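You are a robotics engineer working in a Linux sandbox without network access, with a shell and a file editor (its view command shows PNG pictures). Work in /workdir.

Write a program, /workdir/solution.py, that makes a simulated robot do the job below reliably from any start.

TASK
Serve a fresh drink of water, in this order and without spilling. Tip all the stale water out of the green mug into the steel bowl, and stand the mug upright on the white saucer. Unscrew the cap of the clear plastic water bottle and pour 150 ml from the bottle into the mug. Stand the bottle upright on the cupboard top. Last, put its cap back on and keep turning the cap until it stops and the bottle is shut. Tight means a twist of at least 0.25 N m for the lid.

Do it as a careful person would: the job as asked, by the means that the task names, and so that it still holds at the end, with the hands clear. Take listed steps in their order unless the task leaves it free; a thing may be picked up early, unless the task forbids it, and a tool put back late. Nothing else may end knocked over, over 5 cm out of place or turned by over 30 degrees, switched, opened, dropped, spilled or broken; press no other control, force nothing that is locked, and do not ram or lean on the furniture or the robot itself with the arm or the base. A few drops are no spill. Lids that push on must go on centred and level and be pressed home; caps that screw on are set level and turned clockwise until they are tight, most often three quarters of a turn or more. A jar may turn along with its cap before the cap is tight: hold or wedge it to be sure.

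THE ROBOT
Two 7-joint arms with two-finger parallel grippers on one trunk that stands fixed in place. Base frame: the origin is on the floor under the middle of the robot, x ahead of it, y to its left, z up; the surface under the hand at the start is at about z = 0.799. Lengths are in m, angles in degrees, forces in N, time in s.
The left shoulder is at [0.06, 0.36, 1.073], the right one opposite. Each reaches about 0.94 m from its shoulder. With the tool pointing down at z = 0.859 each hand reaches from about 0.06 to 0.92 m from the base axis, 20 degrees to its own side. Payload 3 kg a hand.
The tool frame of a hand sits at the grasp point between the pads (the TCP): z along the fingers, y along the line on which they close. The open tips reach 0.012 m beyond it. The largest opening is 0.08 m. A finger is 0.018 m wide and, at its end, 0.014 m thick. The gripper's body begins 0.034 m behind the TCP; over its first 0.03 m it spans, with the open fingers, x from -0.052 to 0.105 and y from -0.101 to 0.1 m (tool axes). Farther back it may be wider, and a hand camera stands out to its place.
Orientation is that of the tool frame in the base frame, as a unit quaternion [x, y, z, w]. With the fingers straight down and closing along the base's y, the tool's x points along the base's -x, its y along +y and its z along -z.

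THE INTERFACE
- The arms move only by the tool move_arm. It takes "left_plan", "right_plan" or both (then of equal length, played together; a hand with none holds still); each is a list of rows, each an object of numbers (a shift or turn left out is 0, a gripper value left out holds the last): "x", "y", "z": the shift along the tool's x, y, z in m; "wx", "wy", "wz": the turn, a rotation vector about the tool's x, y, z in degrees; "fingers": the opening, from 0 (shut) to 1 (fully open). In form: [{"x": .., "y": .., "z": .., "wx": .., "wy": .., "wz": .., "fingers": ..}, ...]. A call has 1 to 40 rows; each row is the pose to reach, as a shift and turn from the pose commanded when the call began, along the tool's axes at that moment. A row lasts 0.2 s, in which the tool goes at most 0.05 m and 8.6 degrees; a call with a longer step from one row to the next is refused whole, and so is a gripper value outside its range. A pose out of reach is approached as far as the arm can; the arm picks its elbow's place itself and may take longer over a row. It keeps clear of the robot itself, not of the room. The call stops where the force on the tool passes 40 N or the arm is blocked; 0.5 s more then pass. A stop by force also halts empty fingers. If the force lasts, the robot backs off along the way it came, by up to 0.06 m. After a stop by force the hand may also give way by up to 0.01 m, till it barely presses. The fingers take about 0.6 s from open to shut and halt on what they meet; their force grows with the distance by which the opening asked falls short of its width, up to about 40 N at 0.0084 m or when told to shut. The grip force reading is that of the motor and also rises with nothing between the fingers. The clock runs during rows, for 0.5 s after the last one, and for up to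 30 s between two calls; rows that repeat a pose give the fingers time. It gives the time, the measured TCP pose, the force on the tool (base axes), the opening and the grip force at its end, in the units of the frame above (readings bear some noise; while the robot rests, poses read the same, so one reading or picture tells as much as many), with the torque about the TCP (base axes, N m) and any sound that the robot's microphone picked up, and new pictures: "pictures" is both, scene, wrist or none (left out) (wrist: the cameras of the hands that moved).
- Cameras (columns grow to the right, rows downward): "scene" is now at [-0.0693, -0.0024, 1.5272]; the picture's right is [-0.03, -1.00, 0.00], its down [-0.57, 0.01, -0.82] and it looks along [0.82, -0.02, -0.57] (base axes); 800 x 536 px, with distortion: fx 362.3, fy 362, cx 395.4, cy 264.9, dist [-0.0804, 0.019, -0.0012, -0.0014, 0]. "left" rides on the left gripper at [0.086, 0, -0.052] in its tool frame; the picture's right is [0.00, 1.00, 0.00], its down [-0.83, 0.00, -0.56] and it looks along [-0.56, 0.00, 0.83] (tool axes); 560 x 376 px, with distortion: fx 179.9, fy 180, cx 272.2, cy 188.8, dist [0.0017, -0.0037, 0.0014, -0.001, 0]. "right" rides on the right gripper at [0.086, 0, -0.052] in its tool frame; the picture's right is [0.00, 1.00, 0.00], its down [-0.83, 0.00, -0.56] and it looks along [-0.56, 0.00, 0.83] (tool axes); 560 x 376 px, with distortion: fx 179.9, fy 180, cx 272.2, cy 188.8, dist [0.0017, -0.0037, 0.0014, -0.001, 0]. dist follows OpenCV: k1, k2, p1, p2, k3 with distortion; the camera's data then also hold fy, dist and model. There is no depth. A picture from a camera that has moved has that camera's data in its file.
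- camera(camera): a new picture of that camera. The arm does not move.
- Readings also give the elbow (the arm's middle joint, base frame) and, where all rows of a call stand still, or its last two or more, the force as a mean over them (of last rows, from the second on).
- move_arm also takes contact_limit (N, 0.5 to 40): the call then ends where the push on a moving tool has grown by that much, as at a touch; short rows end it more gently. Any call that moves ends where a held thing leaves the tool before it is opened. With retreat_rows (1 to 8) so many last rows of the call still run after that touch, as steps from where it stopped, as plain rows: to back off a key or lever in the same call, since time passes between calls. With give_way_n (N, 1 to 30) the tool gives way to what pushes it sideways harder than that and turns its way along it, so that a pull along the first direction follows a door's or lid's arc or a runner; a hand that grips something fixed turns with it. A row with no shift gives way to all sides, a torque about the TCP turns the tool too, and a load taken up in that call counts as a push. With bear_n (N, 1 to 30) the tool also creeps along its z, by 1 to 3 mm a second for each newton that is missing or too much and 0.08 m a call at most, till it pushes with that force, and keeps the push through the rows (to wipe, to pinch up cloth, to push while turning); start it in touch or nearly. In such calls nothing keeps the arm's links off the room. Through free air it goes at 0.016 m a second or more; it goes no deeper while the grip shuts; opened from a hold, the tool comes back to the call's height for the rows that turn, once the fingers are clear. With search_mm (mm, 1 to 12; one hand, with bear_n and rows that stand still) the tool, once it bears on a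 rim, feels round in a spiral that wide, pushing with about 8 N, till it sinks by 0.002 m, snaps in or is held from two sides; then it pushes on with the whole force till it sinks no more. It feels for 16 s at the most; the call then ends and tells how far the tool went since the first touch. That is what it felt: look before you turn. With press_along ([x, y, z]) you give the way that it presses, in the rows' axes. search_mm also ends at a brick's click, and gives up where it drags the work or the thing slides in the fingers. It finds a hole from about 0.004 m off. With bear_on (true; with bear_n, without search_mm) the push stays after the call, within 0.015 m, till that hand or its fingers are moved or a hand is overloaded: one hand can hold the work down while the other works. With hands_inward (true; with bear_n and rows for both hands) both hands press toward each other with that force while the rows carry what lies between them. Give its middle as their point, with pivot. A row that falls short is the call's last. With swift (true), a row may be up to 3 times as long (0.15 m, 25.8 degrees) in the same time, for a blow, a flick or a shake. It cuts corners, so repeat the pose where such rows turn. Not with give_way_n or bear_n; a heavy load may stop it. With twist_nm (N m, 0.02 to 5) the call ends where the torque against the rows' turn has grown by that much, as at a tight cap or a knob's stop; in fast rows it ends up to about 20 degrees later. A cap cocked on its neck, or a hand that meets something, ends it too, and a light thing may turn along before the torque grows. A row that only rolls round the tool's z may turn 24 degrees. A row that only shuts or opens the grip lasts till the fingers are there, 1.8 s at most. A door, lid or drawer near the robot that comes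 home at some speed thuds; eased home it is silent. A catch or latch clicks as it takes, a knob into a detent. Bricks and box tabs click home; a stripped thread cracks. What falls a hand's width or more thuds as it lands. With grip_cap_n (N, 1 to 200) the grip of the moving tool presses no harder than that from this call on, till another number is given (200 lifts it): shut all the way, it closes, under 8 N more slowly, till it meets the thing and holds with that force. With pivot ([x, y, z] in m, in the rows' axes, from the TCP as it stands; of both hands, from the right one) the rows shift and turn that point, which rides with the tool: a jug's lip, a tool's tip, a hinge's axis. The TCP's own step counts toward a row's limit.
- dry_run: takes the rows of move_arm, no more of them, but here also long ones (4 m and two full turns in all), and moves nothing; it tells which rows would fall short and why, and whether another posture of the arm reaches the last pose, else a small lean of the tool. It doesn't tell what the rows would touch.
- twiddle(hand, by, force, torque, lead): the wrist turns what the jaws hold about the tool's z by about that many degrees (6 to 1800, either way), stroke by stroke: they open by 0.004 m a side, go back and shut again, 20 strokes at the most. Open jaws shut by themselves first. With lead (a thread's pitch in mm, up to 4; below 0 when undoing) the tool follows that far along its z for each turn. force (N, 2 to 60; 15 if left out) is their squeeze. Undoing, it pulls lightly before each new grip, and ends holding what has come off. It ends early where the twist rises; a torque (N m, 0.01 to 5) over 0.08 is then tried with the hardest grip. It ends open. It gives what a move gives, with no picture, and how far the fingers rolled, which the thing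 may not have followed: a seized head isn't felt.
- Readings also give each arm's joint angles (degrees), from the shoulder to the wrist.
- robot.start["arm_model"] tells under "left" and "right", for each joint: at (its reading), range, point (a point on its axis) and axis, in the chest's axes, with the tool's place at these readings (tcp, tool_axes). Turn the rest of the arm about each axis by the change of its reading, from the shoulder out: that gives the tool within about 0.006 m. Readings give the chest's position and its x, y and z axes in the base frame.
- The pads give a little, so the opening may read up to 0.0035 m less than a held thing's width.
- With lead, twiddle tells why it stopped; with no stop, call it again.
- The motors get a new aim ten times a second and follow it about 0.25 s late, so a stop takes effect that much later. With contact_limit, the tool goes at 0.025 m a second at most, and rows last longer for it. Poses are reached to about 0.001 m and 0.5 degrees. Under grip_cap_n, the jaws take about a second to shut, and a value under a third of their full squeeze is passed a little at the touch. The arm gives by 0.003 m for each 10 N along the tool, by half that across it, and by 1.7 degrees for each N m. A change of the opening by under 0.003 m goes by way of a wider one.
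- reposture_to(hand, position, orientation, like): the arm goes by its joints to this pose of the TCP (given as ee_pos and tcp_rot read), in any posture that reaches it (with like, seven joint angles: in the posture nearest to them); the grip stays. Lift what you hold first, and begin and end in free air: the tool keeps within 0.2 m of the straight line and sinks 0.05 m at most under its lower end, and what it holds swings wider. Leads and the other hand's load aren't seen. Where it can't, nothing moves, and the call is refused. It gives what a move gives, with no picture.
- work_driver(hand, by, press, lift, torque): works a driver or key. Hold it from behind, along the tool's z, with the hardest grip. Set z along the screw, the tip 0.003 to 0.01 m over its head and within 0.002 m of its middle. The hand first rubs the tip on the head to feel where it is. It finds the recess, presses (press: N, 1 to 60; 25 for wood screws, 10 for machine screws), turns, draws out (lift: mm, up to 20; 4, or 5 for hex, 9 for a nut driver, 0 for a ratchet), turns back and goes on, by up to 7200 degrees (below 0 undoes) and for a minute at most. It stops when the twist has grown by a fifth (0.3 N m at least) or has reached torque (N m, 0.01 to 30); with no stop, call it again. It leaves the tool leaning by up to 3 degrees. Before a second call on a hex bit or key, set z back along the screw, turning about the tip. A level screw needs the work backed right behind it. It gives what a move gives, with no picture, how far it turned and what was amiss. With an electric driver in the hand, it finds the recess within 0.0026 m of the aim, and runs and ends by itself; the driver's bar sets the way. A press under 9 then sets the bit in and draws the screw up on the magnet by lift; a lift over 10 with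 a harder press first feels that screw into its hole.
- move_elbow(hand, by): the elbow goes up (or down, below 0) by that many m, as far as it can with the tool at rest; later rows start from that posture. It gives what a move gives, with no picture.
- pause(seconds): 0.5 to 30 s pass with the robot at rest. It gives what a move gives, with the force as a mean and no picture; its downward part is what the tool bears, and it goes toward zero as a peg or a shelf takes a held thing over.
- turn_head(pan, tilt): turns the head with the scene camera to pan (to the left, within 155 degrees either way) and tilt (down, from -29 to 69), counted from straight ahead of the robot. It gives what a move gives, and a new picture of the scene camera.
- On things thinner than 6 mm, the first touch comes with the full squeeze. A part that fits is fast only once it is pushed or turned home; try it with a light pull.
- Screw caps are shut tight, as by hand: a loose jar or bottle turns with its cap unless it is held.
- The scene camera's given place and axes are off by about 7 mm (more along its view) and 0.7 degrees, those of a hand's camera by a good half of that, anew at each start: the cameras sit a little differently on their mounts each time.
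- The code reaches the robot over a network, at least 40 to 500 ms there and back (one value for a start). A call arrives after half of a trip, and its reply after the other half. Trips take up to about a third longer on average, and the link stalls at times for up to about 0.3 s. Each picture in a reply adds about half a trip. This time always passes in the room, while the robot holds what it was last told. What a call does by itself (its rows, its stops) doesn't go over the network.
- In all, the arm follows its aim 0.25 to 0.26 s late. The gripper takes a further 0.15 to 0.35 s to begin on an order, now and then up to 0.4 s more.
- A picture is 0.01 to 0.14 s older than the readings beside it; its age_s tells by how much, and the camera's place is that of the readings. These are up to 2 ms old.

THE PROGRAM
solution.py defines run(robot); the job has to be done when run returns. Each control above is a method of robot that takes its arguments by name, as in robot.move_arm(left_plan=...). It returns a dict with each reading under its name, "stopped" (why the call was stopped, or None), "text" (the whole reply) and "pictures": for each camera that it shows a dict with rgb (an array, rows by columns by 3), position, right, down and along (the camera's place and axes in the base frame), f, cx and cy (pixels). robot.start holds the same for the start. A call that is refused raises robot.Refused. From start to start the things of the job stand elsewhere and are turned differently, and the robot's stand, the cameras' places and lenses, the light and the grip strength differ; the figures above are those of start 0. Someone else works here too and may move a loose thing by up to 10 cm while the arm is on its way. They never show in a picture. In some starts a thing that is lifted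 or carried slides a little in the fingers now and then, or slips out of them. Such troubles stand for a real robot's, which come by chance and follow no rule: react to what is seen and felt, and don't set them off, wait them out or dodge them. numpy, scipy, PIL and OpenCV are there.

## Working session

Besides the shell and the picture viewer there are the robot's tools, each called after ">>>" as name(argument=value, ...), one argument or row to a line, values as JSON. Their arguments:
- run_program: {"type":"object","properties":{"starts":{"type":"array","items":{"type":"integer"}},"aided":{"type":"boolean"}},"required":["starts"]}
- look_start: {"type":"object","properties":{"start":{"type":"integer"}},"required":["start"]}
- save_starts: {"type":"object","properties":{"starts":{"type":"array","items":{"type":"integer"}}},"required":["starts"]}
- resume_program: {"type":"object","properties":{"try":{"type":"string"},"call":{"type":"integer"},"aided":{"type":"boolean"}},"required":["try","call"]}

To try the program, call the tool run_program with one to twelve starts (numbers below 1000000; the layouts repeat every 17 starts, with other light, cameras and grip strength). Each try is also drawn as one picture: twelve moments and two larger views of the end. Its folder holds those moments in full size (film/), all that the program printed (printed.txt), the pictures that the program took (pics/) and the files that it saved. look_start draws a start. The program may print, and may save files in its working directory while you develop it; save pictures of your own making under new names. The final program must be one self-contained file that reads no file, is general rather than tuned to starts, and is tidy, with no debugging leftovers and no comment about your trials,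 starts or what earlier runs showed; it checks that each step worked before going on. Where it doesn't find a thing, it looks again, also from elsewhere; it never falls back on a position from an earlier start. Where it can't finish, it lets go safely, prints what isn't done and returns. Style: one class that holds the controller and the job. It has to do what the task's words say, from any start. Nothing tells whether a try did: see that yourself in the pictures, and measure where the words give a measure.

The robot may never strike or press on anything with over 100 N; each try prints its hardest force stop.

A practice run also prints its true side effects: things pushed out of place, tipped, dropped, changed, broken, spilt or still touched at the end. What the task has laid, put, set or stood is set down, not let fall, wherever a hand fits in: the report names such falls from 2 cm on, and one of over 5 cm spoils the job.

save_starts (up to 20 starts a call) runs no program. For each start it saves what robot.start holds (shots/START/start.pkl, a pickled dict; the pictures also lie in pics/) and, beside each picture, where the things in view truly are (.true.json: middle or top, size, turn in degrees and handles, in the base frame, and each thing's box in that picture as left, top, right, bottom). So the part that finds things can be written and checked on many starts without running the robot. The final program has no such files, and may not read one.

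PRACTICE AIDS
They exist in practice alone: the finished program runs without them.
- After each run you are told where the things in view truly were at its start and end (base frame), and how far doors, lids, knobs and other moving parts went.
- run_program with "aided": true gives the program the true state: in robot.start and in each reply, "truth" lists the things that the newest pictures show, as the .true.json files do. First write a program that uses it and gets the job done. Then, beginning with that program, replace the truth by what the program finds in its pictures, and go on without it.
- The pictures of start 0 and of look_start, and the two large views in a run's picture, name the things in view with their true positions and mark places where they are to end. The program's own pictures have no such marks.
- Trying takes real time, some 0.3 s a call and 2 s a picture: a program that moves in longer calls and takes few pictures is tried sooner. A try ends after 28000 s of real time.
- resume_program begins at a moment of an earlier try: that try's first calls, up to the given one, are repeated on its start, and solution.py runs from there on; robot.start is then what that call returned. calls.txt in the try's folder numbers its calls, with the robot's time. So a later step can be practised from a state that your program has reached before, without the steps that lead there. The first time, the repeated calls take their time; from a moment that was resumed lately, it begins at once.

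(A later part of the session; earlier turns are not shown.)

View /workdir/dev/v/ov.png

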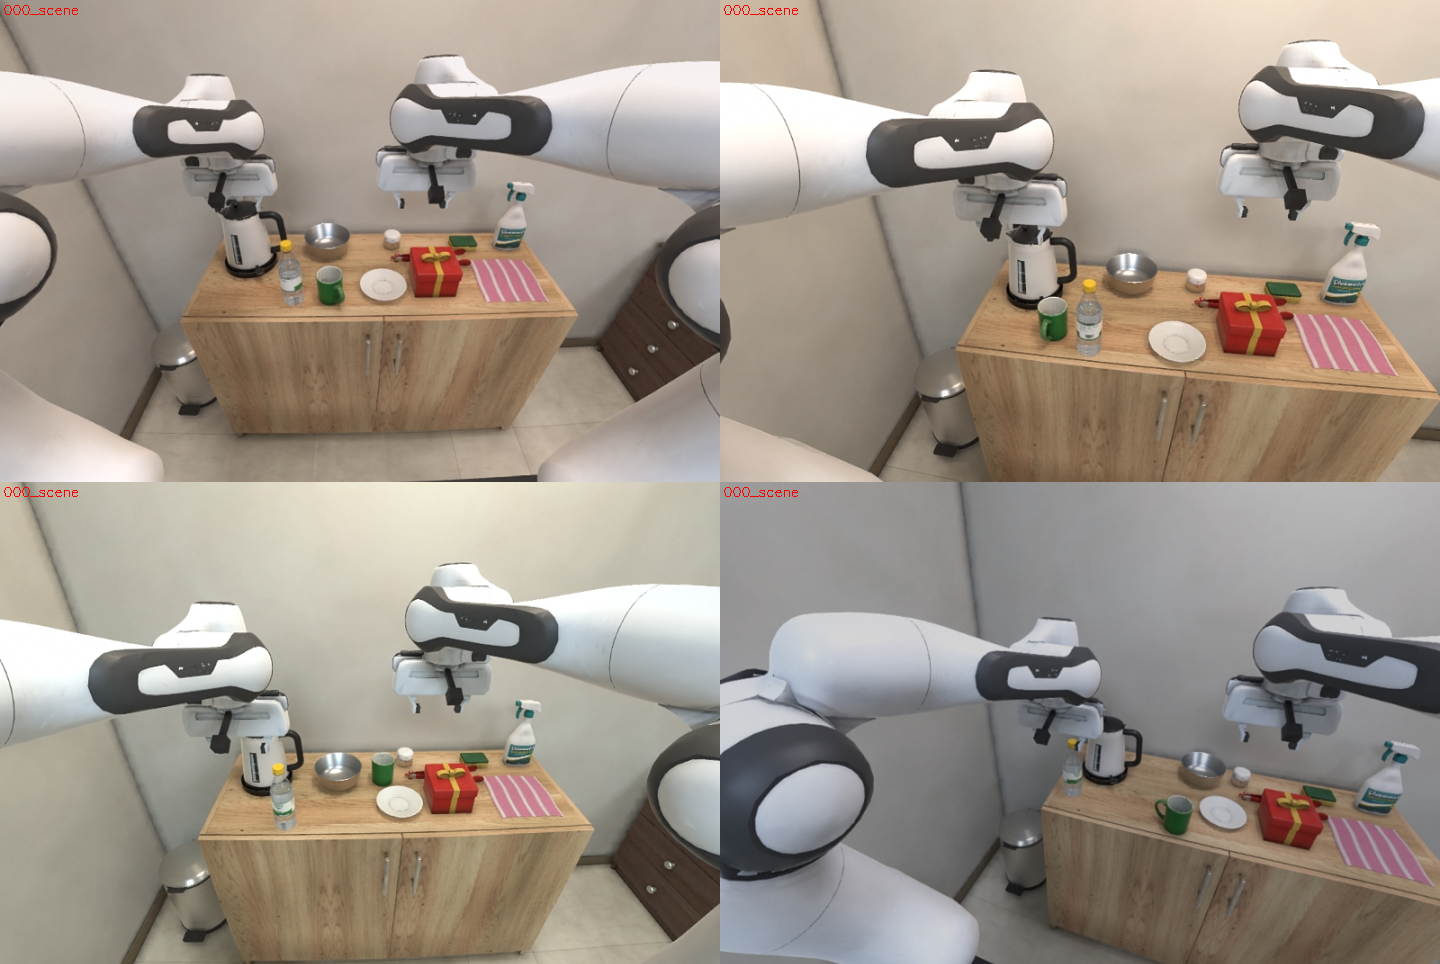

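View /workdir/dev/v/ovh.png

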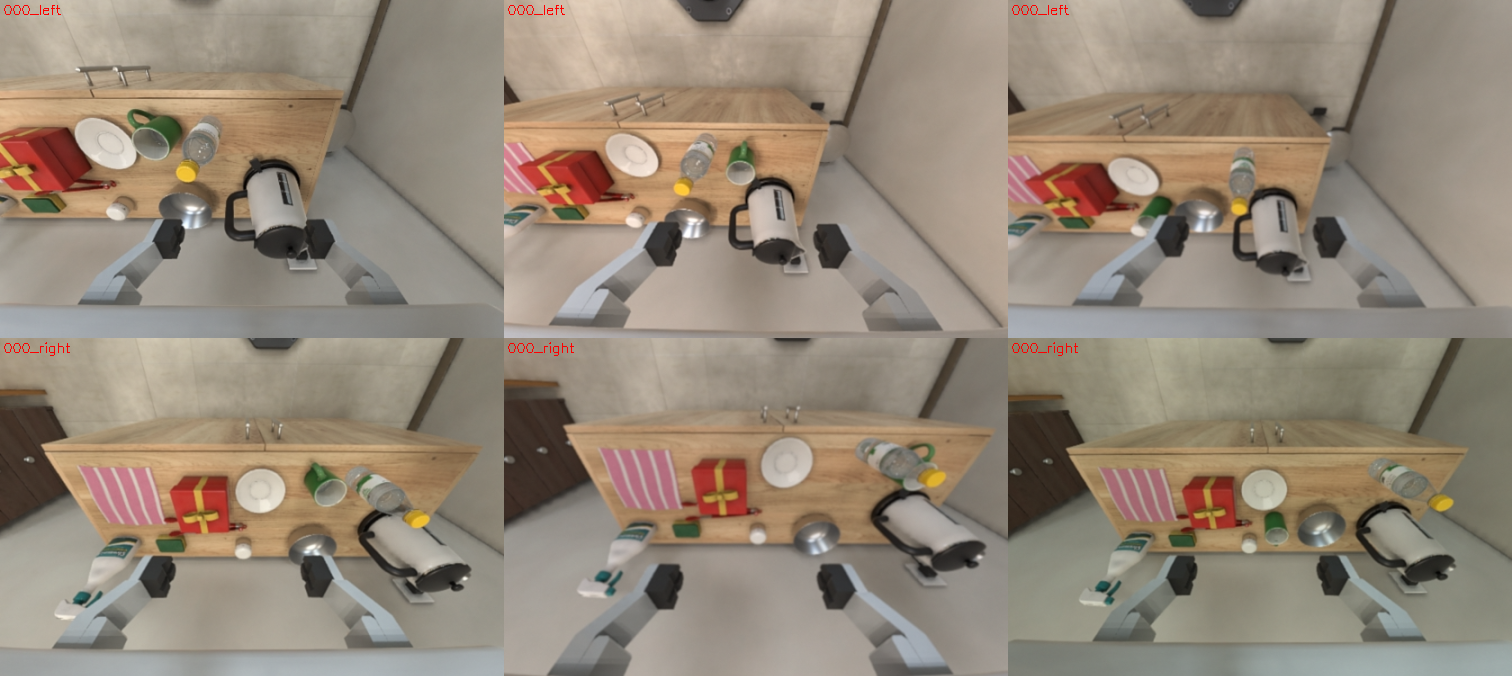

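```bash
cd /workdir/dev; cat > lay.py <<'E'
import json,math,pickle,glob
def things(s):
    T={}
    for f in glob.glob(f'/workdir/shots/{s}/pics/*.true.json'):
        for t in json.load(open(f))['things']: T[t['name']]=t
    return T
if __name__=='__main__':
  for s in range(17):
    T=things(s)
    m=T['mug'];y=math.radians(m['yaw'])
    ax=(m['centre'][0]-.019*math.cos(y),m['centre'][1]-.019*math.sin(y))
    print(s,'cup',T['cupboard top']['top'][:2],T['cupboard top']['yaw'],'mug %.3f %.3f yaw %4d'%(*ax,m['yaw']),'bowl',T['steel bowl']['centre'][:2],'sau',T['saucer']['centre'][:2],'bot',T['water bottle']['centre'][:2],'ket',T.get('kettle base',T['kettle'])['centre'][:2],T['kettle']['yaw'],'box',T['gift box']['centre'][:2], [n for n in T if n not in ('mug','steel bowl','saucer','water bottle','cupboard top','lid','kettle lid','kettle switch','box lid','kettle','gift box','kettle base')])
    S=pickle.load(open(f'/workdir/shots/{s}/start.pkl','rb'))
    print('     chest',S['chest position'],S['chest axes'][0],'L',S['left_ee_pos'],'R',S['right_ee_pos'],'head',S['head pan, tilt'],'f',round(S['pictures']['scene']['f']), S['pictures']['scene']['position'])
E
python3 lay.py
```

```text
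0 cup [0.791, -0.1] -90.0 mug 0.653 0.059 yaw -147 bowl [0.895, 0.079] sau [0.691, -0.108] bot [0.645, 0.173] ket [0.831, 0.348] -90.0 box [0.711, -0.27] []
     chest [0.0, -0.0, 1.0731] [1.0, -0.0004, 0.0] L [0.5893, 0.2624, 1.1619] R [0.5399, -0.1598, 1.1962] head [-1.5, 35.0] f 362 [-0.0693 -0.0024  1.5272]
1 cup [0.791, -0.15] -90.0 mug 0.633 0.021 yaw -112 bowl [0.915, -0.042] sau [0.691, -0.158] bot [0.626, 0.26] ket [0.831, 0.267] -90.0 box [0.711, -0.32] []
     chest [0.0, 0.0001, 1.0729] [1.0, 0.0, 0.0] L [0.5294, 0.2364, 1.1863] R [0.5325, -0.1445, 1.1595] head [3.9, 31.6] f 377 [-0.0675  0.0067  1.5329]
2 cup [0.791, -0.15] -90.0 mug 0.774 0.089 yaw -103 bowl [0.937, 0.034] sau [0.668, -0.136] bot [0.674, 0.252] ket [0.831, 0.298] -90.0 box [0.711, -0.32] []
     chest [-0.0001, 0.0, 1.0731] [1.0, 0.0, 0.0] L [0.589, 0.3368, 1.1462] R [0.5242, -0.1012, 1.1802] head [0.3, 41.4] f 455 [-7.3800e-02  5.0000e-04  1.5168e+00]Traceback (most recent call last):
  File "/workdir/dev/lay.py", line 12, in <module>
    print(s,'cup',T['cupboard top']['top'][:2],T['cupboard top']['yaw'],'mug %.3f %.3f yaw %4d'%(*ax,m['yaw']),'bowl',T['steel bowl']['centre'][:2],'sau',T['saucer']['centre'][:2],'bot',T['water bottle']['centre'][:2],'ket',T.get('kettle base',T['kettle'])['centre'][:2],T['kettle']['yaw'],'box',T['gift box']['centre'][:2], [n for n in T if n not in ('mug','steel bowl','saucer','water bottle','cupboard top','lid','kettle lid','kettle switch','box lid','kettle','gift box','kettle base')])
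                                                                                                                                                                                                                                                                                                        ~^^^^^^^^^^^^
KeyError: 'gift box'
```

```bash
cd /workdir/dev; sed -i "s/T\['gift box'\]\['centre'\]\[:2\]/T.get('gift box',T.get('box lid',{'centre':[0,0]}))['centre'][:2]/" lay.py; python3 lay.py; cat ../shots/3/pics/000_left.true.json | head -c 600
```

```text
0 cup [0.791, -0.1] -90.0 mug 0.653 0.059 yaw -147 bowl [0.895, 0.079] sau [0.691, -0.108] bot [0.645, 0.173] ket [0.831, 0.348] -90.0 box [0.711, -0.27] []
     chest [0.0, -0.0, 1.0731] [1.0, -0.0004, 0.0] L [0.5893, 0.2624, 1.1619] R [0.5399, -0.1598, 1.1962] head [-1.5, 35.0] f 362 [-0.0693 -0.0024  1.5272]
1 cup [0.791, -0.15] -90.0 mug 0.633 0.021 yaw -112 bowl [0.915, -0.042] sau [0.691, -0.158] bot [0.626, 0.26] ket [0.831, 0.267] -90.0 box [0.711, -0.32] []
     chest [0.0, 0.0001, 1.0729] [1.0, 0.0, 0.0] L [0.5294, 0.2364, 1.1863] R [0.5325, -0.1445, 1.1595] head [3.9, 31.6] f 377 [-0.0675  0.0067  1.5329]
2 cup [0.791, -0.15] -90.0 mug 0.774 0.089 yaw -103 bowl [0.937, 0.034] sau [0.668, -0.136] bot [0.674, 0.252] ket [0.831, 0.298] -90.0 box [0.711, -0.32] []
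     chest [-0.0001, 0.0, 1.0731] [1.0, 0.0, 0.0] L [0.589, 0.3368, 1.1462] R [0.5242, -0.1012, 1.1802] head [0.3, 41.4] f 455 [-7.3800e-02  5.0000e-04  1.5168e+00]
3 cup [0.791, -0.15] -90.0 mug 0.641 0.156 yaw  -50 bowl [0.903, 0.006] sau [0.691, -0.158] bot [0.668, 0.357] ket [0.831, 0.267] -90.0 box [0.711, -0.32] []
     chest [0.0001, -0.0, 1.073] [1.0, 0.0, 0.0] L [0.5598, 0.3873, 1.2183] R [0.5242, -0.1123, 1.1912] head [-3.0, 45.7] f 431 [-0.0777 -0.0045  1.5101]
4 cup [0.791, -0.15] -90.0 mug 0.710 -0.022 yaw  166 bowl [0.876, -0.078] sau [0.691, -0.158] bot [0.659, 0.187] ket [0.831, 0.267] -90.0 box [0.711, -0.32] []
     chest [0.0001, 0.0001, 1.073] [1.0, 0.0, 0.0] L [0.5285, 0.2102, 1.2091] R [0.4779, -0.2358, 1.2441] head [16.1, 32.2] f 451 [-0.0714  0.0268  1.5319]
5 cup [0.791, -0.15] -90.0 mug 0.721 -0.000 yaw  180 bowl [0.934, 0.052] sau [0.691, -0.158] bot [0.657, 0.119] ket [0.831, 0.298] -90.0 box [0.711, -0.32] []
     chest [0.0001, -0.0, 1.0731] [1.0, 0.0, 0.0] L [0.5734, 0.2678, 1.1473] R [0.4934, -0.2571, 1.223] head [12.8, 42.4] f 435 [-0.0768  0.0198  1.5153]
{"time_s": 0.0, "things": [{"name": "mug", "centre": [0.653, 0.141, 0.847], "size": [0.116, 0.078, 0.095], "yaw": -50.0, "tilt": 0, "foot_top_z": [0.8, 0.895], "handles": [[0.688, 0.1, 0.855]], "box": [149, 129, 199, 173]}, {"name": "steel bowl", "centre": [0.903, 0.006, 0.835], "size": [0.164, 0.16, 0.071], "yaw": -64.0, "tilt": 0, "foot_top_z": [0.8, 0.871], "box": [124, 203, 182, 247]}, {"name": "saucer", "centre": [0.691, -0.158, 0.81], "size": [0.15, 0.148, 0.02], "yaw": -90.0, "tilt": 0, "foot_top_z": [0.8, 0.82], "box": [40, 136, 104, 187]}, {"name": "water bottle", "centre": [0.668, 0.Traceback (most recent call last):
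  File "/workdir/dev/lay.py", line 12, in <module>
    print(s,'cup',T['cupboard top']['top'][:2],T['cupboard top']['yaw'],'mug %.3f %.3f yaw %4d'%(*ax,m['yaw']),'bowl',T['steel bowl']['centre'][:2],'sau',T['saucer']['centre'][:2],'bot',T['water bottle']['centre'][:2],'ket',T.get('kettle base',T['kettle'])['centre'][:2],T['kettle']['yaw'],'box',T.get('gift box',T.get('box lid',{'centre':[0,0]}))['centre'][:2], [n for n in T if n not in ('mug','steel bowl','saucer','water bottle','cupboard top','lid','kettle lid','kettle switch','box lid','kettle','gift box','kettle base')])
                                                                                                                                                                                                                                                    ~^^^^^^^^^^
KeyError: 'kettle'
```

```bash
cd /workdir/dev; cat > lay.py <<'E'
import json,math,pickle,glob
def things(s):
    T={}
    for f in glob.glob(f'/workdir/shots/{s}/pics/*.true.json'):
        for t in json.load(open(f))['things']: T[t['name']]=t
    return T
def layout(s):
    T=things(s); m=T['mug'];y=math.radians(m['yaw']); cup=T['cupboard top']['top'][:2]
    k=T.get('kettle base') or T.get('kettle lid')
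    if k: ket=k['centre'][:2]
    elif 'kettle' in T: ket=[T['kettle']['centre'][0],T['kettle']['centre'][1]+.032]
    else: ket=None
    return dict(cup=cup,mug=(round(m['centre'][0]-.019*math.cos(y),4),round(m['centre'][1]-.019*math.sin(y),4)),yaw=m['yaw'],bowl=T['steel bowl']['centre'][:2],saucer=T['saucer']['centre'][:2],bottle=T['water bottle']['centre'][:2],kettle=ket,box=T.get('gift box',T.get('box lid',{'centre':[cup[0]-.08,cup[1]-.17]}))['centre'][:2])
if __name__=='__main__':
  for s in range(17):
    print(s,layout(s))
E
python3 lay.py
```

```text
0 {'cup': [0.791, -0.1], 'mug': (0.6529, 0.0593), 'yaw': -147.0, 'bowl': [0.895, 0.079], 'saucer': [0.691, -0.108], 'bottle': [0.645, 0.173], 'kettle': [0.831, 0.348], 'box': [0.711, -0.27]}
1 {'cup': [0.791, -0.15], 'mug': (0.6331, 0.0206), 'yaw': -112.0, 'bowl': [0.915, -0.042], 'saucer': [0.691, -0.158], 'bottle': [0.626, 0.26], 'kettle': [0.832, 0.295], 'box': [0.711, -0.32]}
2 {'cup': [0.791, -0.15], 'mug': (0.7743, 0.0885), 'yaw': -103.0, 'bowl': [0.937, 0.034], 'saucer': [0.668, -0.136], 'bottle': [0.674, 0.252], 'kettle': [0.831, 0.298], 'box': [0.711, -0.32]}
3 {'cup': [0.791, -0.15], 'mug': (0.6408, 0.1556), 'yaw': -50.0, 'bowl': [0.903, 0.006], 'saucer': [0.691, -0.158], 'bottle': [0.668, 0.357], 'kettle': [0.832, 0.295], 'box': [0.711, -0.32]}
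4 {'cup': [0.791, -0.15], 'mug': (0.7104, -0.0216), 'yaw': 166.0, 'bowl': [0.876, -0.078], 'saucer': [0.691, -0.158], 'bottle': [0.659, 0.187], 'kettle': [0.832, 0.295], 'box': [0.711, -0.32]}
5 {'cup': [0.791, -0.15], 'mug': (0.721, -0.0), 'yaw': 180.0, 'bowl': [0.934, 0.052], 'saucer': [0.691, -0.158], 'bottle': [0.657, 0.119], 'kettle': [0.831, 0.298], 'box': [0.711, -0.32]}
6 {'cup': [0.791, -0.1], 'mug': (0.6107, 0.2431), 'yaw': 95.0, 'bowl': [0.864, 0.054], 'saucer': [0.656, 0.031], 'bottle': [0.619, 0.402], 'kettle': [0.832, 0.345], 'box': [0.711, -0.27]}
7 {'cup': [0.791, -0.15], 'mug': (0.6618, 0.2), 'yaw': 171.0, 'bowl': [0.911, -0.002], 'saucer': [0.657, -0.133], 'bottle': [0.615, 0.096], 'kettle': [0.832, 0.295], 'box': [0.711, -0.32]}
8 {'cup': [0.791, -0.15], 'mug': (0.6814, 0.0008), 'yaw': 144.0, 'bowl': [0.917, -0.027], 'saucer': [0.691, -0.158], 'bottle': [0.625, 0.348], 'kettle': [0.831, 0.298], 'box': [0.711, -0.32]}
9 {'cup': [0.841, -0.15], 'mug': (0.87, -0.1153), 'yaw': 4.0, 'bowl': [0.868, 0.042], 'saucer': [0.741, -0.158], 'bottle': [0.667, 0.197], 'kettle': [0.882, 0.295], 'box': [0.761, -0.32]}
10 {'cup': [0.791, -0.15], 'mug': (0.6486, 0.0662), 'yaw': -140.0, 'bowl': [0.875, 0.016], 'saucer': [0.647, -0.126], 'bottle': [0.661, 0.301], 'kettle': [0.832, 0.295], 'box': [0.711, -0.32]}
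11 {'cup': [0.791, -0.1], 'mug': (0.6086, 0.0414), 'yaw': 14.0, 'bowl': [0.879, 0.02], 'saucer': [0.691, -0.108], 'bottle': [0.641, 0.29], 'kettle': [0.832, 0.344], 'box': [0.711, -0.27]}
12 {'cup': [0.841, -0.2], 'mug': (0.6704, -0.0404), 'yaw': 76.0, 'bowl': [0.955, -0.116], 'saucer': [0.769, -0.185], 'bottle': [0.722, 0.326], 'kettle': [0.882, 0.244], 'box': [0.761, -0.37]}
13 {'cup': [0.791, -0.2], 'mug': (0.679, -0.0059), 'yaw': 47.0, 'bowl': [0.91, -0.056], 'saucer': [0.667, -0.206], 'bottle': [0.607, 0.159], 'kettle': [0.832, 0.244], 'box': [0.711, -0.37]}
14 {'cup': [0.841, -0.15], 'mug': (0.7516, 0.0592), 'yaw': -151.0, 'bowl': [0.929, -0.056], 'saucer': [0.689, -0.111], 'bottle': [0.667, 0.359], 'kettle': [0.882, 0.294], 'box': [0.761, -0.32]}
15 {'cup': [0.791, -0.15], 'mug': (0.7285, 0.0195), 'yaw': 150.0, 'bowl': [0.91, -0.004], 'saucer': [0.691, -0.158], 'bottle': [0.603, 0.137], 'kettle': [0.831, 0.298], 'box': [0.711, -0.32]}
16 {'cup': [0.791, -0.15], 'mug': (0.6413, 0.041), 'yaw': -88.0, 'bowl': [0.926, 0.008], 'saucer': [0.716, -0.136], 'bottle': [0.622, 0.137], 'kettle': [0.832, 0.295], 'box': [0.711, -0.32]}
```

```bash
cd /workdir/dev; cat k1.py | head -60; python3 - <<'E'
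import pickle,numpy as np
from base import *
np.set_printoptions(precision=1,suppress=True,linewidth=200)
S=pickle.load(open('../shots/0/start.pkl','rb'))
print(S['arm_model']['left']); print(S['arm_model']['right'])
log=pickle.load(open('../runs/002_start0/log.pkl','rb'))
print(len(log))
for l in log: print(l[0],l[1][0]*1000,l[2])
E
cat ../runs/003_start11/printed.txt | cut -c1-260; cat ../runs/004_start1/printed.txt | cut -c1-260
```

```text
from base import *
np.set_printoptions(precision=3,suppress=True,linewidth=200)
d=pickle.load(open('../shots/0/start.pkl','rb'))
C={h:Chain(d['arm_model'][h],np.array(d['chest position'])) for h in('left','right')}
for s in range(0,17,4):
    e=pickle.load(open(f'../shots/{s}/start.pkl','rb'))
    for h in C: print(C[h].fk(np.radians(e[h+'_joint angles']))[0]-e[h+'_ee_pos'])
rng=np.random.default_rng(0)
def fam(h,p,R):
    c=C[h];S=[]
    for k in range(150):
        q=c.ik(np.array(p),R,rng.uniform(c.lim[:,0],c.lim[:,1]))
        if q is None: continue
        if any(np.abs(q-a).max()<0.45 for a in S): continue
        S.append(q)
    S.sort(key=lambda q:(np.sign(q[1]),q[4]))
    for q in S:
        _,_,A,P=c.fk(q)
        print('  ',np.degrees(q).round(),'elbow',P[3],'wrist',P[4])
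for p,y in [((0.645,0.173,0.88),-20),((0.645,0.173,0.88),-60),((0.62,0.4,0.88),0)]:
    print(p,y); fam('left',p,side(y))
{'at': [6.73, -4.37, 3.58, 110.2, 0.28, 74.16, 10.2], 'range': [[-164.0, 164.0], [-99.0, 99.0], [-164.0, 164.0], [6.0, 174.0], [-164.0, 164.0], [-33.0, 179.0], [-209.0, 119.0]], 'point': [[0.06, 0.36, 0.0], [0.06, 0.36, 0.0], [0.0361, 0.3628, 0.3151], [0.117, 0.3481, 0.3214], [0.5026, 0.2781, 0.2959], [0.5026, 0.2781, 0.2959], [0.5893, 0.2625, 0.1889]], 'axis': [[0.0, 0.0, -1.0], [0.1172, 0.9931, 0.0], [0.0757, -0.0089, -0.9971], [0.1788, 0.9839, 0.0048], [-0.9468, 0.1707, 0.2729], [0.1775, 0.9841, 0.0], [-0.0001, 0.0, 1.0]], 'slides': [False, False, False, False, False, False, False], 'tcp': [0.5893, 0.2625, 0.0889], 'tool_axes': [[-1.0, 0.0005, -0.0001], [0.0005, 1.0, 0.0], [0.0001, 0.0, -1.0]]}
{'at': [17.37, -7.74, 4.92, 108.97, 0.68, 78.74, 22.14], 'range': [[-164.0, 164.0], [-99.0, 99.0], [-164.0, 164.0], [6.0, 174.0], [-164.0, 164.0], [-33.0, 179.0], [-209.0, 119.0]], 'point': [[0.06, -0.36, 0.0], [0.06, -0.36, 0.0], [0.0194, -0.3727, 0.3131], [0.095, -0.3416, 0.3242], [0.4585, -0.1929, 0.3301], [0.4585, -0.1929, 0.3301], [0.54, -0.1598, 0.2231]], 'axis': [[0.0, 0.0, 1.0], [-0.2985, 0.9544, 0.0], [-0.1285, -0.0402, 0.9909], [-0.3786, 0.9255, -0.0116], [0.9086, 0.3692, -0.1952], [-0.3765, 0.9264, 0.0], [0.0, 0.0, -1.0]], 'slides': [False, False, False, False, False, False, False], 'tcp': [0.54, -0.1598, 0.1231], 'tool_axes': [[-1.0, 0.0004, 0.0], [0.0004, 1.0, 0.0], [0.0, 0.0, -1.0]]}
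61
right [ 598.2 -136.8 1109. ] [ 17.4   4.6   5.4 107.1  -0.4  68.4  22.9]
right [ 656.4 -113.8 1021.8] [17.8 19.4  5.3 99.8 -2.  61.  23.8]
right [ 671. -108. 1000.] [18.  23.2  5.2 97.3 -2.3 59.6 23.9]
right [ 650.3  -36.  1066.7] [22.8 22.7  7.2 88.3 -3.  69.2 30.6]
right [ 640.    0. 1100.] [25.4 24.   8.2 81.5 -3.5 74.8 33.8]
right [ 637.   49. 1050.] [28.7 30.4  8.8 79.  -4.7 71.1 37.9]
right [ 740.   30. 1080.] [ 28.5  38.4   4.6  64.9 -11.8  64.4  35.7]
right [ 670.9  -53.6 1105.5] [22.7 18.   5.6 91.7 -6.7 62.  30.5]
right [ 601.8 -137.3 1130.9] [ 18.6   2.2   4.3 107.9  -1.9  66.   23.6]
right [ 550. -200. 1150.] [ 16.1  -8.5   1.8 116.6   0.4  71.4  17.5]
left [ 626.4  202.8 1087.3] [  9.5   6.2   6.3 108.3  -0.8  65.6  16. ]
left [ 645.  173. 1050.] [ 11.   12.6   7.2 105.4  -1.8  62.2  18.9]
left [ 645.  173. 1150.] [11.   9.5  7.3 94.8 -1.2 75.7 18.4]
left [ 548.3  224.3 1150. ] [  9.2  -9.9   5.9 118.1   1.1  71.6  14.6]
left [ 500.  250. 1150.] [  8.7 -19.1   4.7 127.5   1.7  71.5  12.6]
left [506.  249.2 998. ] [ 11.2 -10.5  -6.9 165.7 152.   67.5  10. ]
left [512.1 248.4 946. ] [ 11.    2.4  -7.2 163.6 152.9  77.8   6.4]
left [515.1 248.  920. ] [ 10.7   8.8  -7.2 162.  153.1  82.4   4.9]
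left [561.3 221.3 893.3] [ 12.2  18.6  -4.6 152.4 157.5  82.3   4.6]
left [584.4 208.  880. ] [ 12.7  23.1  -3.5 147.2 159.1  81.6   4.5]
left [538.2 234.7 880. ] [ 10.7  19.5  -5.2 155.9 155.7  86.4   3.3]
left [515.1 248.  880. ] [  9.4  18.   -6.5 159.9 153.1  89.    2.6]
left [511.3 248.5 935. ] [  9.6   4.6  -6.3 163.6 152.8  79.6   5.7]
left [507.5 249.  990. ] [ 10.1  -8.6  -5.5 165.4 152.5  68.9   9.6]
left [ 503.8  249.5 1045. ] [ 10.5 -20.3  -4.6 165.3 151.4  57.8  14.3]
left [ 500.  250. 1100.] [ 11.3 -29.9  -3.5 163.6 149.5  47.3  19.7]
left [ 500.  250. 1100.] [  5.4 -30.2   2.6 164.  149.4  48.7  -7.5]
left [ 500.  250. 1100.] [  2.4 -30.3   5.7 164.2 149.3  49.5 -20.9]
left [ 500.  250. 1100.] [ -3.4 -31.1  12.  164.6 149.8  50.8 -48.4]
left [ 500.  250. 1100.] [ -6.4 -31.4  15.1 164.8 150.   51.8 -62. ]
left [ 500.  250. 1100.] [-12.2 -32.5  21.4 165.2 150.2  53.6 -88.9]
left [ 500.  250. 1100.] [ -5.5 -31.5  14.4 164.6 150.   51.2 -59.8]
left [ 500.  250. 1100.] [  0.8 -30.7   7.8 164.2 149.9  49.2 -31. ]
left [ 500.  250. 1100.] [  7.1 -30.4   1.1 164.  150.2  47.9  -2.3]
left [ 500.  250. 1100.] [ 11.8 -30.2  -4.1 163.7 149.5  47.1  19.7]
left [ 500.  250. 1100.] [ 17.8 -30.5 -10.2 163.3 149.7  45.1  46.9]
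left [ 500.  250. 1100.] [ 20.8 -30.8 -13.4 163.1 150.   44.5  60.1]
left [ 500.  250. 1100.] [ 27.1 -31.6 -20.1 162.7 150.2  42.8  87. ]
left [ 500.  250. 1100.] [ 30.3 -32.1 -23.4 162.5 150.7  42.1  99.8]
left [ 500.  250. 1100.] [ 23.5 -31.  -16.3 162.9 150.2  43.8  73.3]
left [ 500.  250. 1100.] [ 17.2 -30.3  -9.7 163.4 150.1  45.9  46.6]
left [ 500.  250. 1100.] [ 11.1 -30.2  -3.2 163.6 149.7  46.8  19.9]
left [ 542.9  214.3 1107.1] [ 12.8 -21.2   0.1 154.8 155.8  46.   17.4]
left [ 585.7  178.6 1114.3] [ 13.8 -12.6   2.5 145.1 160.1  44.2  15.2]
left [ 628.6  142.9 1121.4] [ 14.7  -4.8   4.3 135.2 163.4  41.5  13. ]
left [ 671.4  107.1 1128.6] [-72.4 -17.1  90.8 128.8 163.5  43.7  29.5]
left [ 714.3   71.4 1135.7] [-77.1 -20.2  95.5 126.1 163.8  43.2  32.4]
left [ 757.1   35.7 1142.9] [-81.7 -22.5  99.8 123.  164.   42.5  34.5]
left [ 800.    0. 1150.] [-89.4 -24.9 107.2 117.1 163.7  40.7  36.7]
left [ 745.5   18.2 1150. ] [-66.5  -8.3  87.  128.1 156.5  42.4  26.2]
left [ 690.9   36.4 1150. ] [-45.3 -22.7  63.3 140.6 149.5  53.   41.6]
left [ 636.4   54.5 1150. ] [-37.2 -32.6  53.1 151.7 143.1  63.3  48.9]
left [ 581.8   72.7 1150. ] [-31.4 -41.7  44.7 161.3 136.6  71.7  54.3]
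left [ 527.3   90.9 1150. ] [-27.2 -50.8  36.3 170.  128.   79.9  58.6]
left [ 500.  100. 1150.] [-22.7 -54.   29.2 173.8 122.1  81.1  59.2]
left [ 500.   133.3 1150. ] [ 20.9 -54.5 -10.1 173.7 121.   40.6  41.6]
left [ 500.   166.7 1150. ] [ 25.6 -60.  -14.7 173.7 135.2  27.1  28. ]
left [ 500.  200. 1150.] [ 21.2 -62.8 -13.4 173.9 150.8  22.   15.3]
left [ 500.   233.3 1150. ] [ 11.5 -63.   -6.8 173.7 163.7  20.6   9. ]
left [ 500.   266.7 1150. ] [ 11.6 -63.1  -6.8 173.8 163.7  20.6   9. ]
left [ 500.  300. 1150.] [  5.3 -62.5   0.9 173.6 162.8  21.2  16.7]
repo right t 3.6 p [0.5019 0.0417 1.    ] err [0.3 0.3 0. ] 0.18 q [55.7, 14.0, 1.2, 134.0, -119.1, 73.2, -27.8] F [-0.2, -0.7, 0.3] T [0.0, -0.02, -0.01] w 0.0801 0.0
pre right t 5.2 p [0.5406 0.0421 0.8602] err [-1.   0.7  0.2] 0.16 q [57.0, 37.0, -2.9, 122.7, -123.2, 77.0, -15.7] F [-0.2, -0.8, 0.1] T [0.01, 0.05, -0.02] w 0.0801 0.1
at right t 8.4 p [0.6012 0.041  0.8596] err [-0.4 -0.4 -0.4] 0.14 q [53.2, 40.7, -5.3, 114.9, -127.4, 71.7, -16.9] F [-0.1, 0.2, 0.0] T [0.0, 0.0, 0.01] w 0.0801 0.0
  TRUE at {'name': 'mug', 'centre': [0.627, 0.046, 0.847], 'yaw': 14.0, 'tilt': 0, 'foot_top_z': [0.8, 0.895], 'handles': [[0.679, 0.059, 0.855]]}
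gripped right t 10.2 p [0.6012 0.0412 0.8596] err [-0.4 -0.2 -0.4] 0.14 q [53.2, 40.8, -5.3, 114.9, -127.4, 71.7, -17.0] F [-0.1, 0.6, 0.3] T [-0.01, 0.01, 0.0] w 0.0783 50.6
  TRUE gripped {'name': 'mug', 'centre': [0.627, 0.046, 0.847], 'yaw': 14.0, 'tilt': 0, 'foot_top_z': [0.8, 0.895], 'handles': [[0.679, 0.059, 0.855]]}
  weigh full 22.9 [-0.08, 0.01, -3.68] T [0.02, 0.08, 0.01] w 0.0783 50.7 
  TRUE lifted {'name': 'mug', 'centre': [0.627, 0.047, 0.878], 'yaw': 14.0, 'tilt': 0, 'foot_top_z': [0.83, 0.925], 'handles': [[0.679, 0.06, 0.886]]}
over bowl right t 29.1 p [ 0.8607 -0.0412  0.967 ] err [ 0.4 -0.   2. ] 0.15 q [31.6, 51.1, -11.3, 75.2, -151.8, 36.6, -14.1] F [-1.0, -0.2, -2.8] T [-0.01, 0.05, 0.04] w 0.0783 51.1
  weigh 30 35.2 [0.16, 0.03, -3.78] T [0.03, 0.07, -0.02] w 0.0783 50.6 
[  36.8   52.8  -19.7   75.3 -151.9   35.2  -37.4]
  weigh 50 40.8 [0.04, -0.55, -0.55] T [0.13, 0.26, 0.0] w 0.0783 50.7 
[  40.7   54.3  -25.3   75.  -150.    33.8  -53.9]
  weigh 60 45.7 [-0.02, -0.09, -3.65] T [0.06, 0.03, 0.02] w 0.0783 50.7 
[  43.    54.4  -28.5   74.9 -149.1   32.5  -63.1]
  weigh 70 50.6 [-0.03, -0.02, -3.62] T [0.03, 0.06, 0.03] w 0.0783 50.9 
[  45.    54.8  -31.6   74.2 -148.1   31.   -71.8]
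  TRUE pour70 {'name': 'mug', 'centre': [0.889, -0.055, 0.966], 'yaw': 13.0, 'tilt': 70, 'foot_top_z': [0.901, 1.032], 'handles': [[0.939, -0.036, 0.957]]}
  weigh 80 55.8 [0.0, -0.12, -3.32] T [0.02, 0.04, -0.02] w 0.0783 50.6 
[  47.    55.5  -34.6   73.3 -147.    29.1  -80.5]
  weigh 90 60.7 [0.08, 0.07, -2.9] T [0.01, 0.06, -0.03] w 0.0779 50.6 
[  49.5   56.3  -37.9   72.9 -144.4   27.9  -90. ]
  weigh 100 65.6 [-0.06, -0.11, -2.91] T [0.05, 0.07, 0.02] w 0.0779 49.7 
[  51.3   57.5  -41.    71.6 -143.1   25.6  -98.9]
  weigh 115 71.0 [0.12, -0.05, -3.02] T [0.03, 0.02, -0.01] w 0.0779 50.8 
[  54.3   60.   -45.9   69.7 -139.6   23.  -113.2]
  TRUE pour115 {'name': 'mug', 'centre': [0.885, -0.029, 1.0], 'yaw': 2.0, 'tilt': 115, 'foot_top_z': [0.933, 1.067], 'handles': [[0.936, -0.02, 0.984]]}
  weigh empty 85.5 [0.0, -0.04, -2.83] T [0.0, 0.04, -0.03] w 0.0779 49.8 
  TRUE empty {'name': 'mug', 'centre': [0.886, -0.034, 0.952], 'yaw': 22.0, 'tilt': 0, 'foot_top_z': [0.904, 1.0], 'handles': [[0.936, -0.013, 0.96]]}
STOP stopped in row 10 (right hand): the force on the tool changed by as much as was asked; the commanded pose now lies on the row's line, as far along as the tool got
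down right t 91.4 p [0.6019 0.0412 0.8596] err [0. 0. 0.] 0.0 q [52.2, 40.8, -4.3, 114.8, -127.5, 72.3, -17.5] F [-0.4, -0.2, -0.8] T [0.05, 0.01, -0.01] w 0.0779 50.4
  TRUE placed {'name': 'mug', 'centre': [0.628, 0.045, 0.847], 'yaw': 15.0, 'tilt': 0, 'foot_top_z': [0.8, 0.895], 'handles': [[0.679, 0.059, 0.855]]}
  TRUE s0 {'name': 'mug', 'centre': [0.685, -0.172, 0.854], 'yaw': -113.0, 'tilt': 0, 'foot_top_z': [0.806, 0.901], 'handles': [[0.664, -0.222, 0.862]]}
  TRUE s0 {'name': 'water bottle', 'centre': [0.636, 0.081, 0.907], 'yaw': -12.0, 'tilt': 0, 'foot_top_z': [0.8, 1.013]}
 right t 93.3 p [ 0.6207 -0.1993  1.1411] err [0.7 0.7 1.1] 0.36 q [-9.9, 4.4, 26.8, 103.2, -2.1, 73.0, -72.9] F [-0.3, 0.5, -0.3] T [-0.01, 0.01, 0.0] w 0.0304 40.4
 right t 94.5 p [ 0.692  -0.235   1.1206] err [-0.4 -0.5  0.6] 0.49 q [-9.9, 17.0, 24.5, 90.4, -7.2, 74.2, -74.8] F [0.0, 0.5, 0.5] T [-0.03, -0.03, -0.02] w 0.0304 40.9
  weigh full 117.1 [-0.01, -0.08, -4.08] T [-0.01, -0.01, -0.02] w 0.0598 41.2 
  TRUE lifted {'name': 'water bottle', 'centre': [0.637, 0.081, 0.936], 'yaw': -11.0, 'tilt': 0, 'foot_top_z': [0.829, 1.043]}
grip height 0.09310000000000007
 left t 126.1 p [ 0.5805 -0.1854  0.911 ] err [ 0.6 -0.7  0.8] 0.39 q [17.7, 44.8, 24.7, 101.6, 130.5, 52.8, 68.6] F [-0.2, 0.7, -4.5] T [-0.05, -0.05, -0.01] w 0.0597 40.8
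  weigh 60 133.2 [0.07, 0.05, -4.06] T [0.01, -0.05, 0.0] w 0.0597 40.9 
ml 2.0387359836901595 [ 17.1  45.5  25.6 101.9 130.6  52.5  72.4]
  weigh 64 140.3 [0.1, -0.04, -4.2] T [0.04, -0.03, 0.01] w 0.0597 40.4 
ml -12.232415902140685 [ 16.4  45.7  26.5 102.3 130.8  52.5  75.7]
  weigh 68 147.4 [-0.05, -0.03, -3.94] T [0.0, -0.09, 0.0] w 0.0597 41.3 
ml 14.271151885830799 [ 15.7  44.7  27.6 102.9 131.   51.5  79.7]
  TRUE p72 {'name': 'water bottle', 'centre': [0.581, -0.183, 0.924], 'yaw': -63.0, 'tilt': 72, 'foot_top_z': [0.848, 0.999]}
  weigh 72 154.5 [-0.06, 0.06, -4.19] T [-0.01, -0.03, 0.01] w 0.0597 41.5 
ml -11.21304791029565 [ 15.   43.9  28.7 103.4 131.1  50.8  83.5]
  weigh 75 161.2 [-0.01, 0.03, -4.15] T [-0.01, -0.05, -0.03] w 0.0597 40.7 
ml -7.1355759429154215 [ 14.3  43.4  29.6 103.8 131.1  50.6  86.6]
  TRUE p78 {'name': 'water bottle', 'centre': [0.579, -0.183, 0.935], 'yaw': -67.0, 'tilt': 78, 'foot_top_z': [0.869, 1.001]}
  weigh 78 168.0 [0.01, 0.01, -4.02] T [0.01, -0.07, 0.0] w 0.0597 40.9 
ml 6.116207951070388 [ 13.7  42.6  30.4 104.3 131.2  49.9  89.5]
  weigh 80 174.7 [-0.03, -0.05, -3.96] T [0.02, -0.03, 0.01] w 0.0597 41.3 
ml 12.232415902140685 [ 13.3  42.4  30.9 104.4 131.1  49.7  91.4]
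  weigh 82 181.4 [0.01, 0.05, -3.56] T [-0.01, -0.06, 0.0] w 0.0597 41.1 
ml 53.00713557594292 [ 12.8  41.9  31.5 104.6 131.2  49.2  93.6]
  weigh 82 190.0 [0.08, 0.04, -3.34] T [0.02, -0.05, 0.02] w 0.0597 41.4 
ml 75.43323139653418
  weigh 82 198.5 [0.08, 0.01, -3.36] T [0.0, -0.06, -0.01] w 0.0597 40.7 
ml 73.39449541284407
  TRUE pend {'name': 'water bottle', 'centre': [0.579, -0.183, 0.941], 'yaw': -69.0, 'tilt': 82, 'foot_top_z': [0.882, 1.0]}
  weigh after 227.6 [0.02, 0.0, -3.38] T [-0.05, 0.0, 0.0] w 0.0596 41.2 
ml 71.35575942915395
STOP stopped in row 9 (left hand): the force on the tool changed by as much as was asked; the commanded pose now lies on the row's line, as far along as the tool got
down left t 230.3 p [0.6364 0.0792 0.8926] err [0. 0. 0.] 0.0 q [10.1, 30.0, 8.7, 128.8, 150.7, 69.1, 6.5] F [0.8, -0.3, -3.8] T [0.01, 0.0, 0.01] w 0.0596 40.3
regrip left t 233.8 p [0.6374 0.0807 0.8694] err [ 0.2  0.7 -0.6] 0.2 q [9.9, 33.6, 8.4, 127.4, 150.4, 70.9, 5.3] F [-0.1, 0.9, -0.3] T [0.0, 0.0, 0.06] w 0.0598 40.7
  TRUE s1 {'name': 'water bottle', 'centre': [0.636, 0.082, 0.906], 'yaw': -10.0, 'tilt': 0, 'foot_top_z': [0.8, 1.013]}
  TRUE s1 {'name': 'lid', 'centre': [0.692, -0.235, 1.112], 'yaw': -146.0, 'tilt': 1, 'foot_top_z': [1.105, 1.119]}
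 right t 237.6 p [0.6307 0.0826 1.0618] err [-5.3  0.6  1.8] 0.51 q [14.4, 37.8, 34.5, 71.4, -20.7, 77.1, -87.7] F [-0.5, -0.3, -0.4] T [0.0, 0.02, 0.04] w 0.0301 41.1
  TRUE over {'name': 'lid', 'centre': [0.631, 0.083, 1.054], 'yaw': -101.0, 'tilt': 1, 'foot_top_z': [1.047, 1.061]}
  TRUE over2 {'name': 'lid', 'centre': [0.634, 0.082, 1.029], 'yaw': -101.0, 'tilt': 1, 'foot_top_z': [1.022, 1.036]}
STOP stopped in row 6 (right hand): the force on the tool changed by as much as was asked; the commanded pose now lies on the row's line, as far along as the tool got
touch right t 240.3 p [0.633  0.081  1.0272] err [0. 0. 0.] 0.0 q [14.0, 38.9, 33.8, 74.7, -21.4, 72.8, -87.3] F [-0.1, -0.6, 1.1] T [0.0, -0.01, 0.05] w 0.0301 41.0
  TRUE touch {'name': 'lid', 'centre': [0.633, 0.081, 1.02], 'yaw': -101.0, 'tilt': 1, 'foot_top_z': [1.013, 1.027]}
3, 28.9, 75.7, -17.7, 71.8, -69.0]
right_elbow: [0.2848, -0.2466, 1.2801]
chest position: [0.0, 0.0001, 1.0729]
chest axes: [[1.0, 0.0, 0.0], [0.0, 1.0, 0.0], [0.0, 0.0, 1.0]]
head pan, tilt: [3.9, 31.6]
heard: thud, thud, thud, thud
fingers rolled: 200.0
strokes: 2
stopped: the grip shut on nothing
 right t 262.9 p [0.6317 0.0799 1.0258] err [0. 0. 0.] 0.0 q [17.0, 37.3, 28.9, 75.7, -17.7, 71.8, -69.0] F [-0.2, 0.9, 0.2] T [0.0, 0.01, 0.0] w 0.0 0.1
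 left t 262.9 p [0.6374 0.0807 0.8694] err [ 0.2  0.7 -0.6] 0.15 q [9.9, 33.6, 8.4, 127.4, 150.4, 70.9, 5.3] F [0.6, -0.5, -0.9] T [-0.01, -0.01, 0.0] w 0.0598 40.6
  TRUE tw0 {'name': 'water bottle', 'centre': [0.636, 0.082, 0.906], 'yaw': -10.0, 'tilt': 0, 'foot_top_z': [0.8, 1.013]}
  TRUE tw0 {}
nt angles: [17.0, 37.3, 28.9, 75.7, -17.7, 71.8, -69.0]
right_elbow: [0.2848, -0.2466, 1.2801]
chest position: [0.0, 0.0001, 1.0729]
chest axes: [[1.0, 0.0, 0.0], [0.0, 1.0, 0.0], [0.0, 0.0, 1.0]]
head pan, tilt: [3.9, 31.6]
fingers rolled: 0.0
strokes: 0
stopped: the jaws are shut, and hold nothing
 right t 265.1 p [0.6317 0.0799 1.0258] err [0. 0. 0.] 0.0 q [17.0, 37.3, 28.9, 75.7, -17.7, 71.8, -69.0] F [-0.1, 0.0, -0.3] T [0.0, -0.01, 0.0] w 0.0 0.0
 left t 265.1 p [0.6374 0.0807 0.8694] err [ 0.2  0.7 -0.6] 0.2 q [9.9, 33.6, 8.4, 127.4, 150.4, 70.9, 5.3] F [-0.4, 1.0, -0.3] T [0.0, -0.03, -0.02] w 0.0598 40.6
  TRUE tw1 {'name': 'water bottle', 'centre': [0.636, 0.082, 0.906], 'yaw': -10.0, 'tilt': 0, 'foot_top_z': [0.8, 1.013]}
  TRUE tw1 {}
twist right t 269.9 p [0.6315 0.0815 1.027 ] err [-0.2  1.6  1.2] 0.17 q [20.0, 36.6, 24.8, 75.4, -15.1, 71.6, -45.1] F [0.3, 0.5, -0.3] T [0.0, 0.0, 0.02] w 0.0 0.1
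 left t 269.9 p [0.6374 0.0807 0.8694] err [ 0.2  0.7 -0.6] 0.15 q [9.9, 33.6, 8.4, 127.4, 150.4, 70.9, 5.2] F [0.7, 0.8, 0.3] T [-0.02, -0.05, 0.0] w 0.0598 40.6
  TRUE tw {'name': 'water bottle', 'centre': [0.636, 0.082, 0.907], 'yaw': -10.0, 'tilt': 0, 'foot_top_z': [0.8, 1.013]}
  TRUE tw {}
twist right t 274.0 p [0.6313 0.0798 1.0264] err [-0.4 -0.1  0.6] 0.26 q [22.5, 35.6, 20.8, 76.0, -12.3, 70.8, -21.4] F [-0.2, 0.2, -0.4] T [0.0, 0.05, 0.0] w 0.0 0.1
 left t 274.0 p [0.6374 0.0807 0.8694] err [ 0.2  0.7 -0.6] 0.2 q [9.9, 33.6, 8.4, 127.4, 150.4, 70.9, 5.2] F [0.2, 0.0, -0.2] T [0.04, -0.06, 0.02] w 0.0598 40.6
  TRUE tw {'name': 'water bottle', 'centre': [0.636, 0.082, 0.906], 'yaw': -10.0, 'tilt': 0, 'foot_top_z': [0.8, 1.013]}
  TRUE tw {}
```

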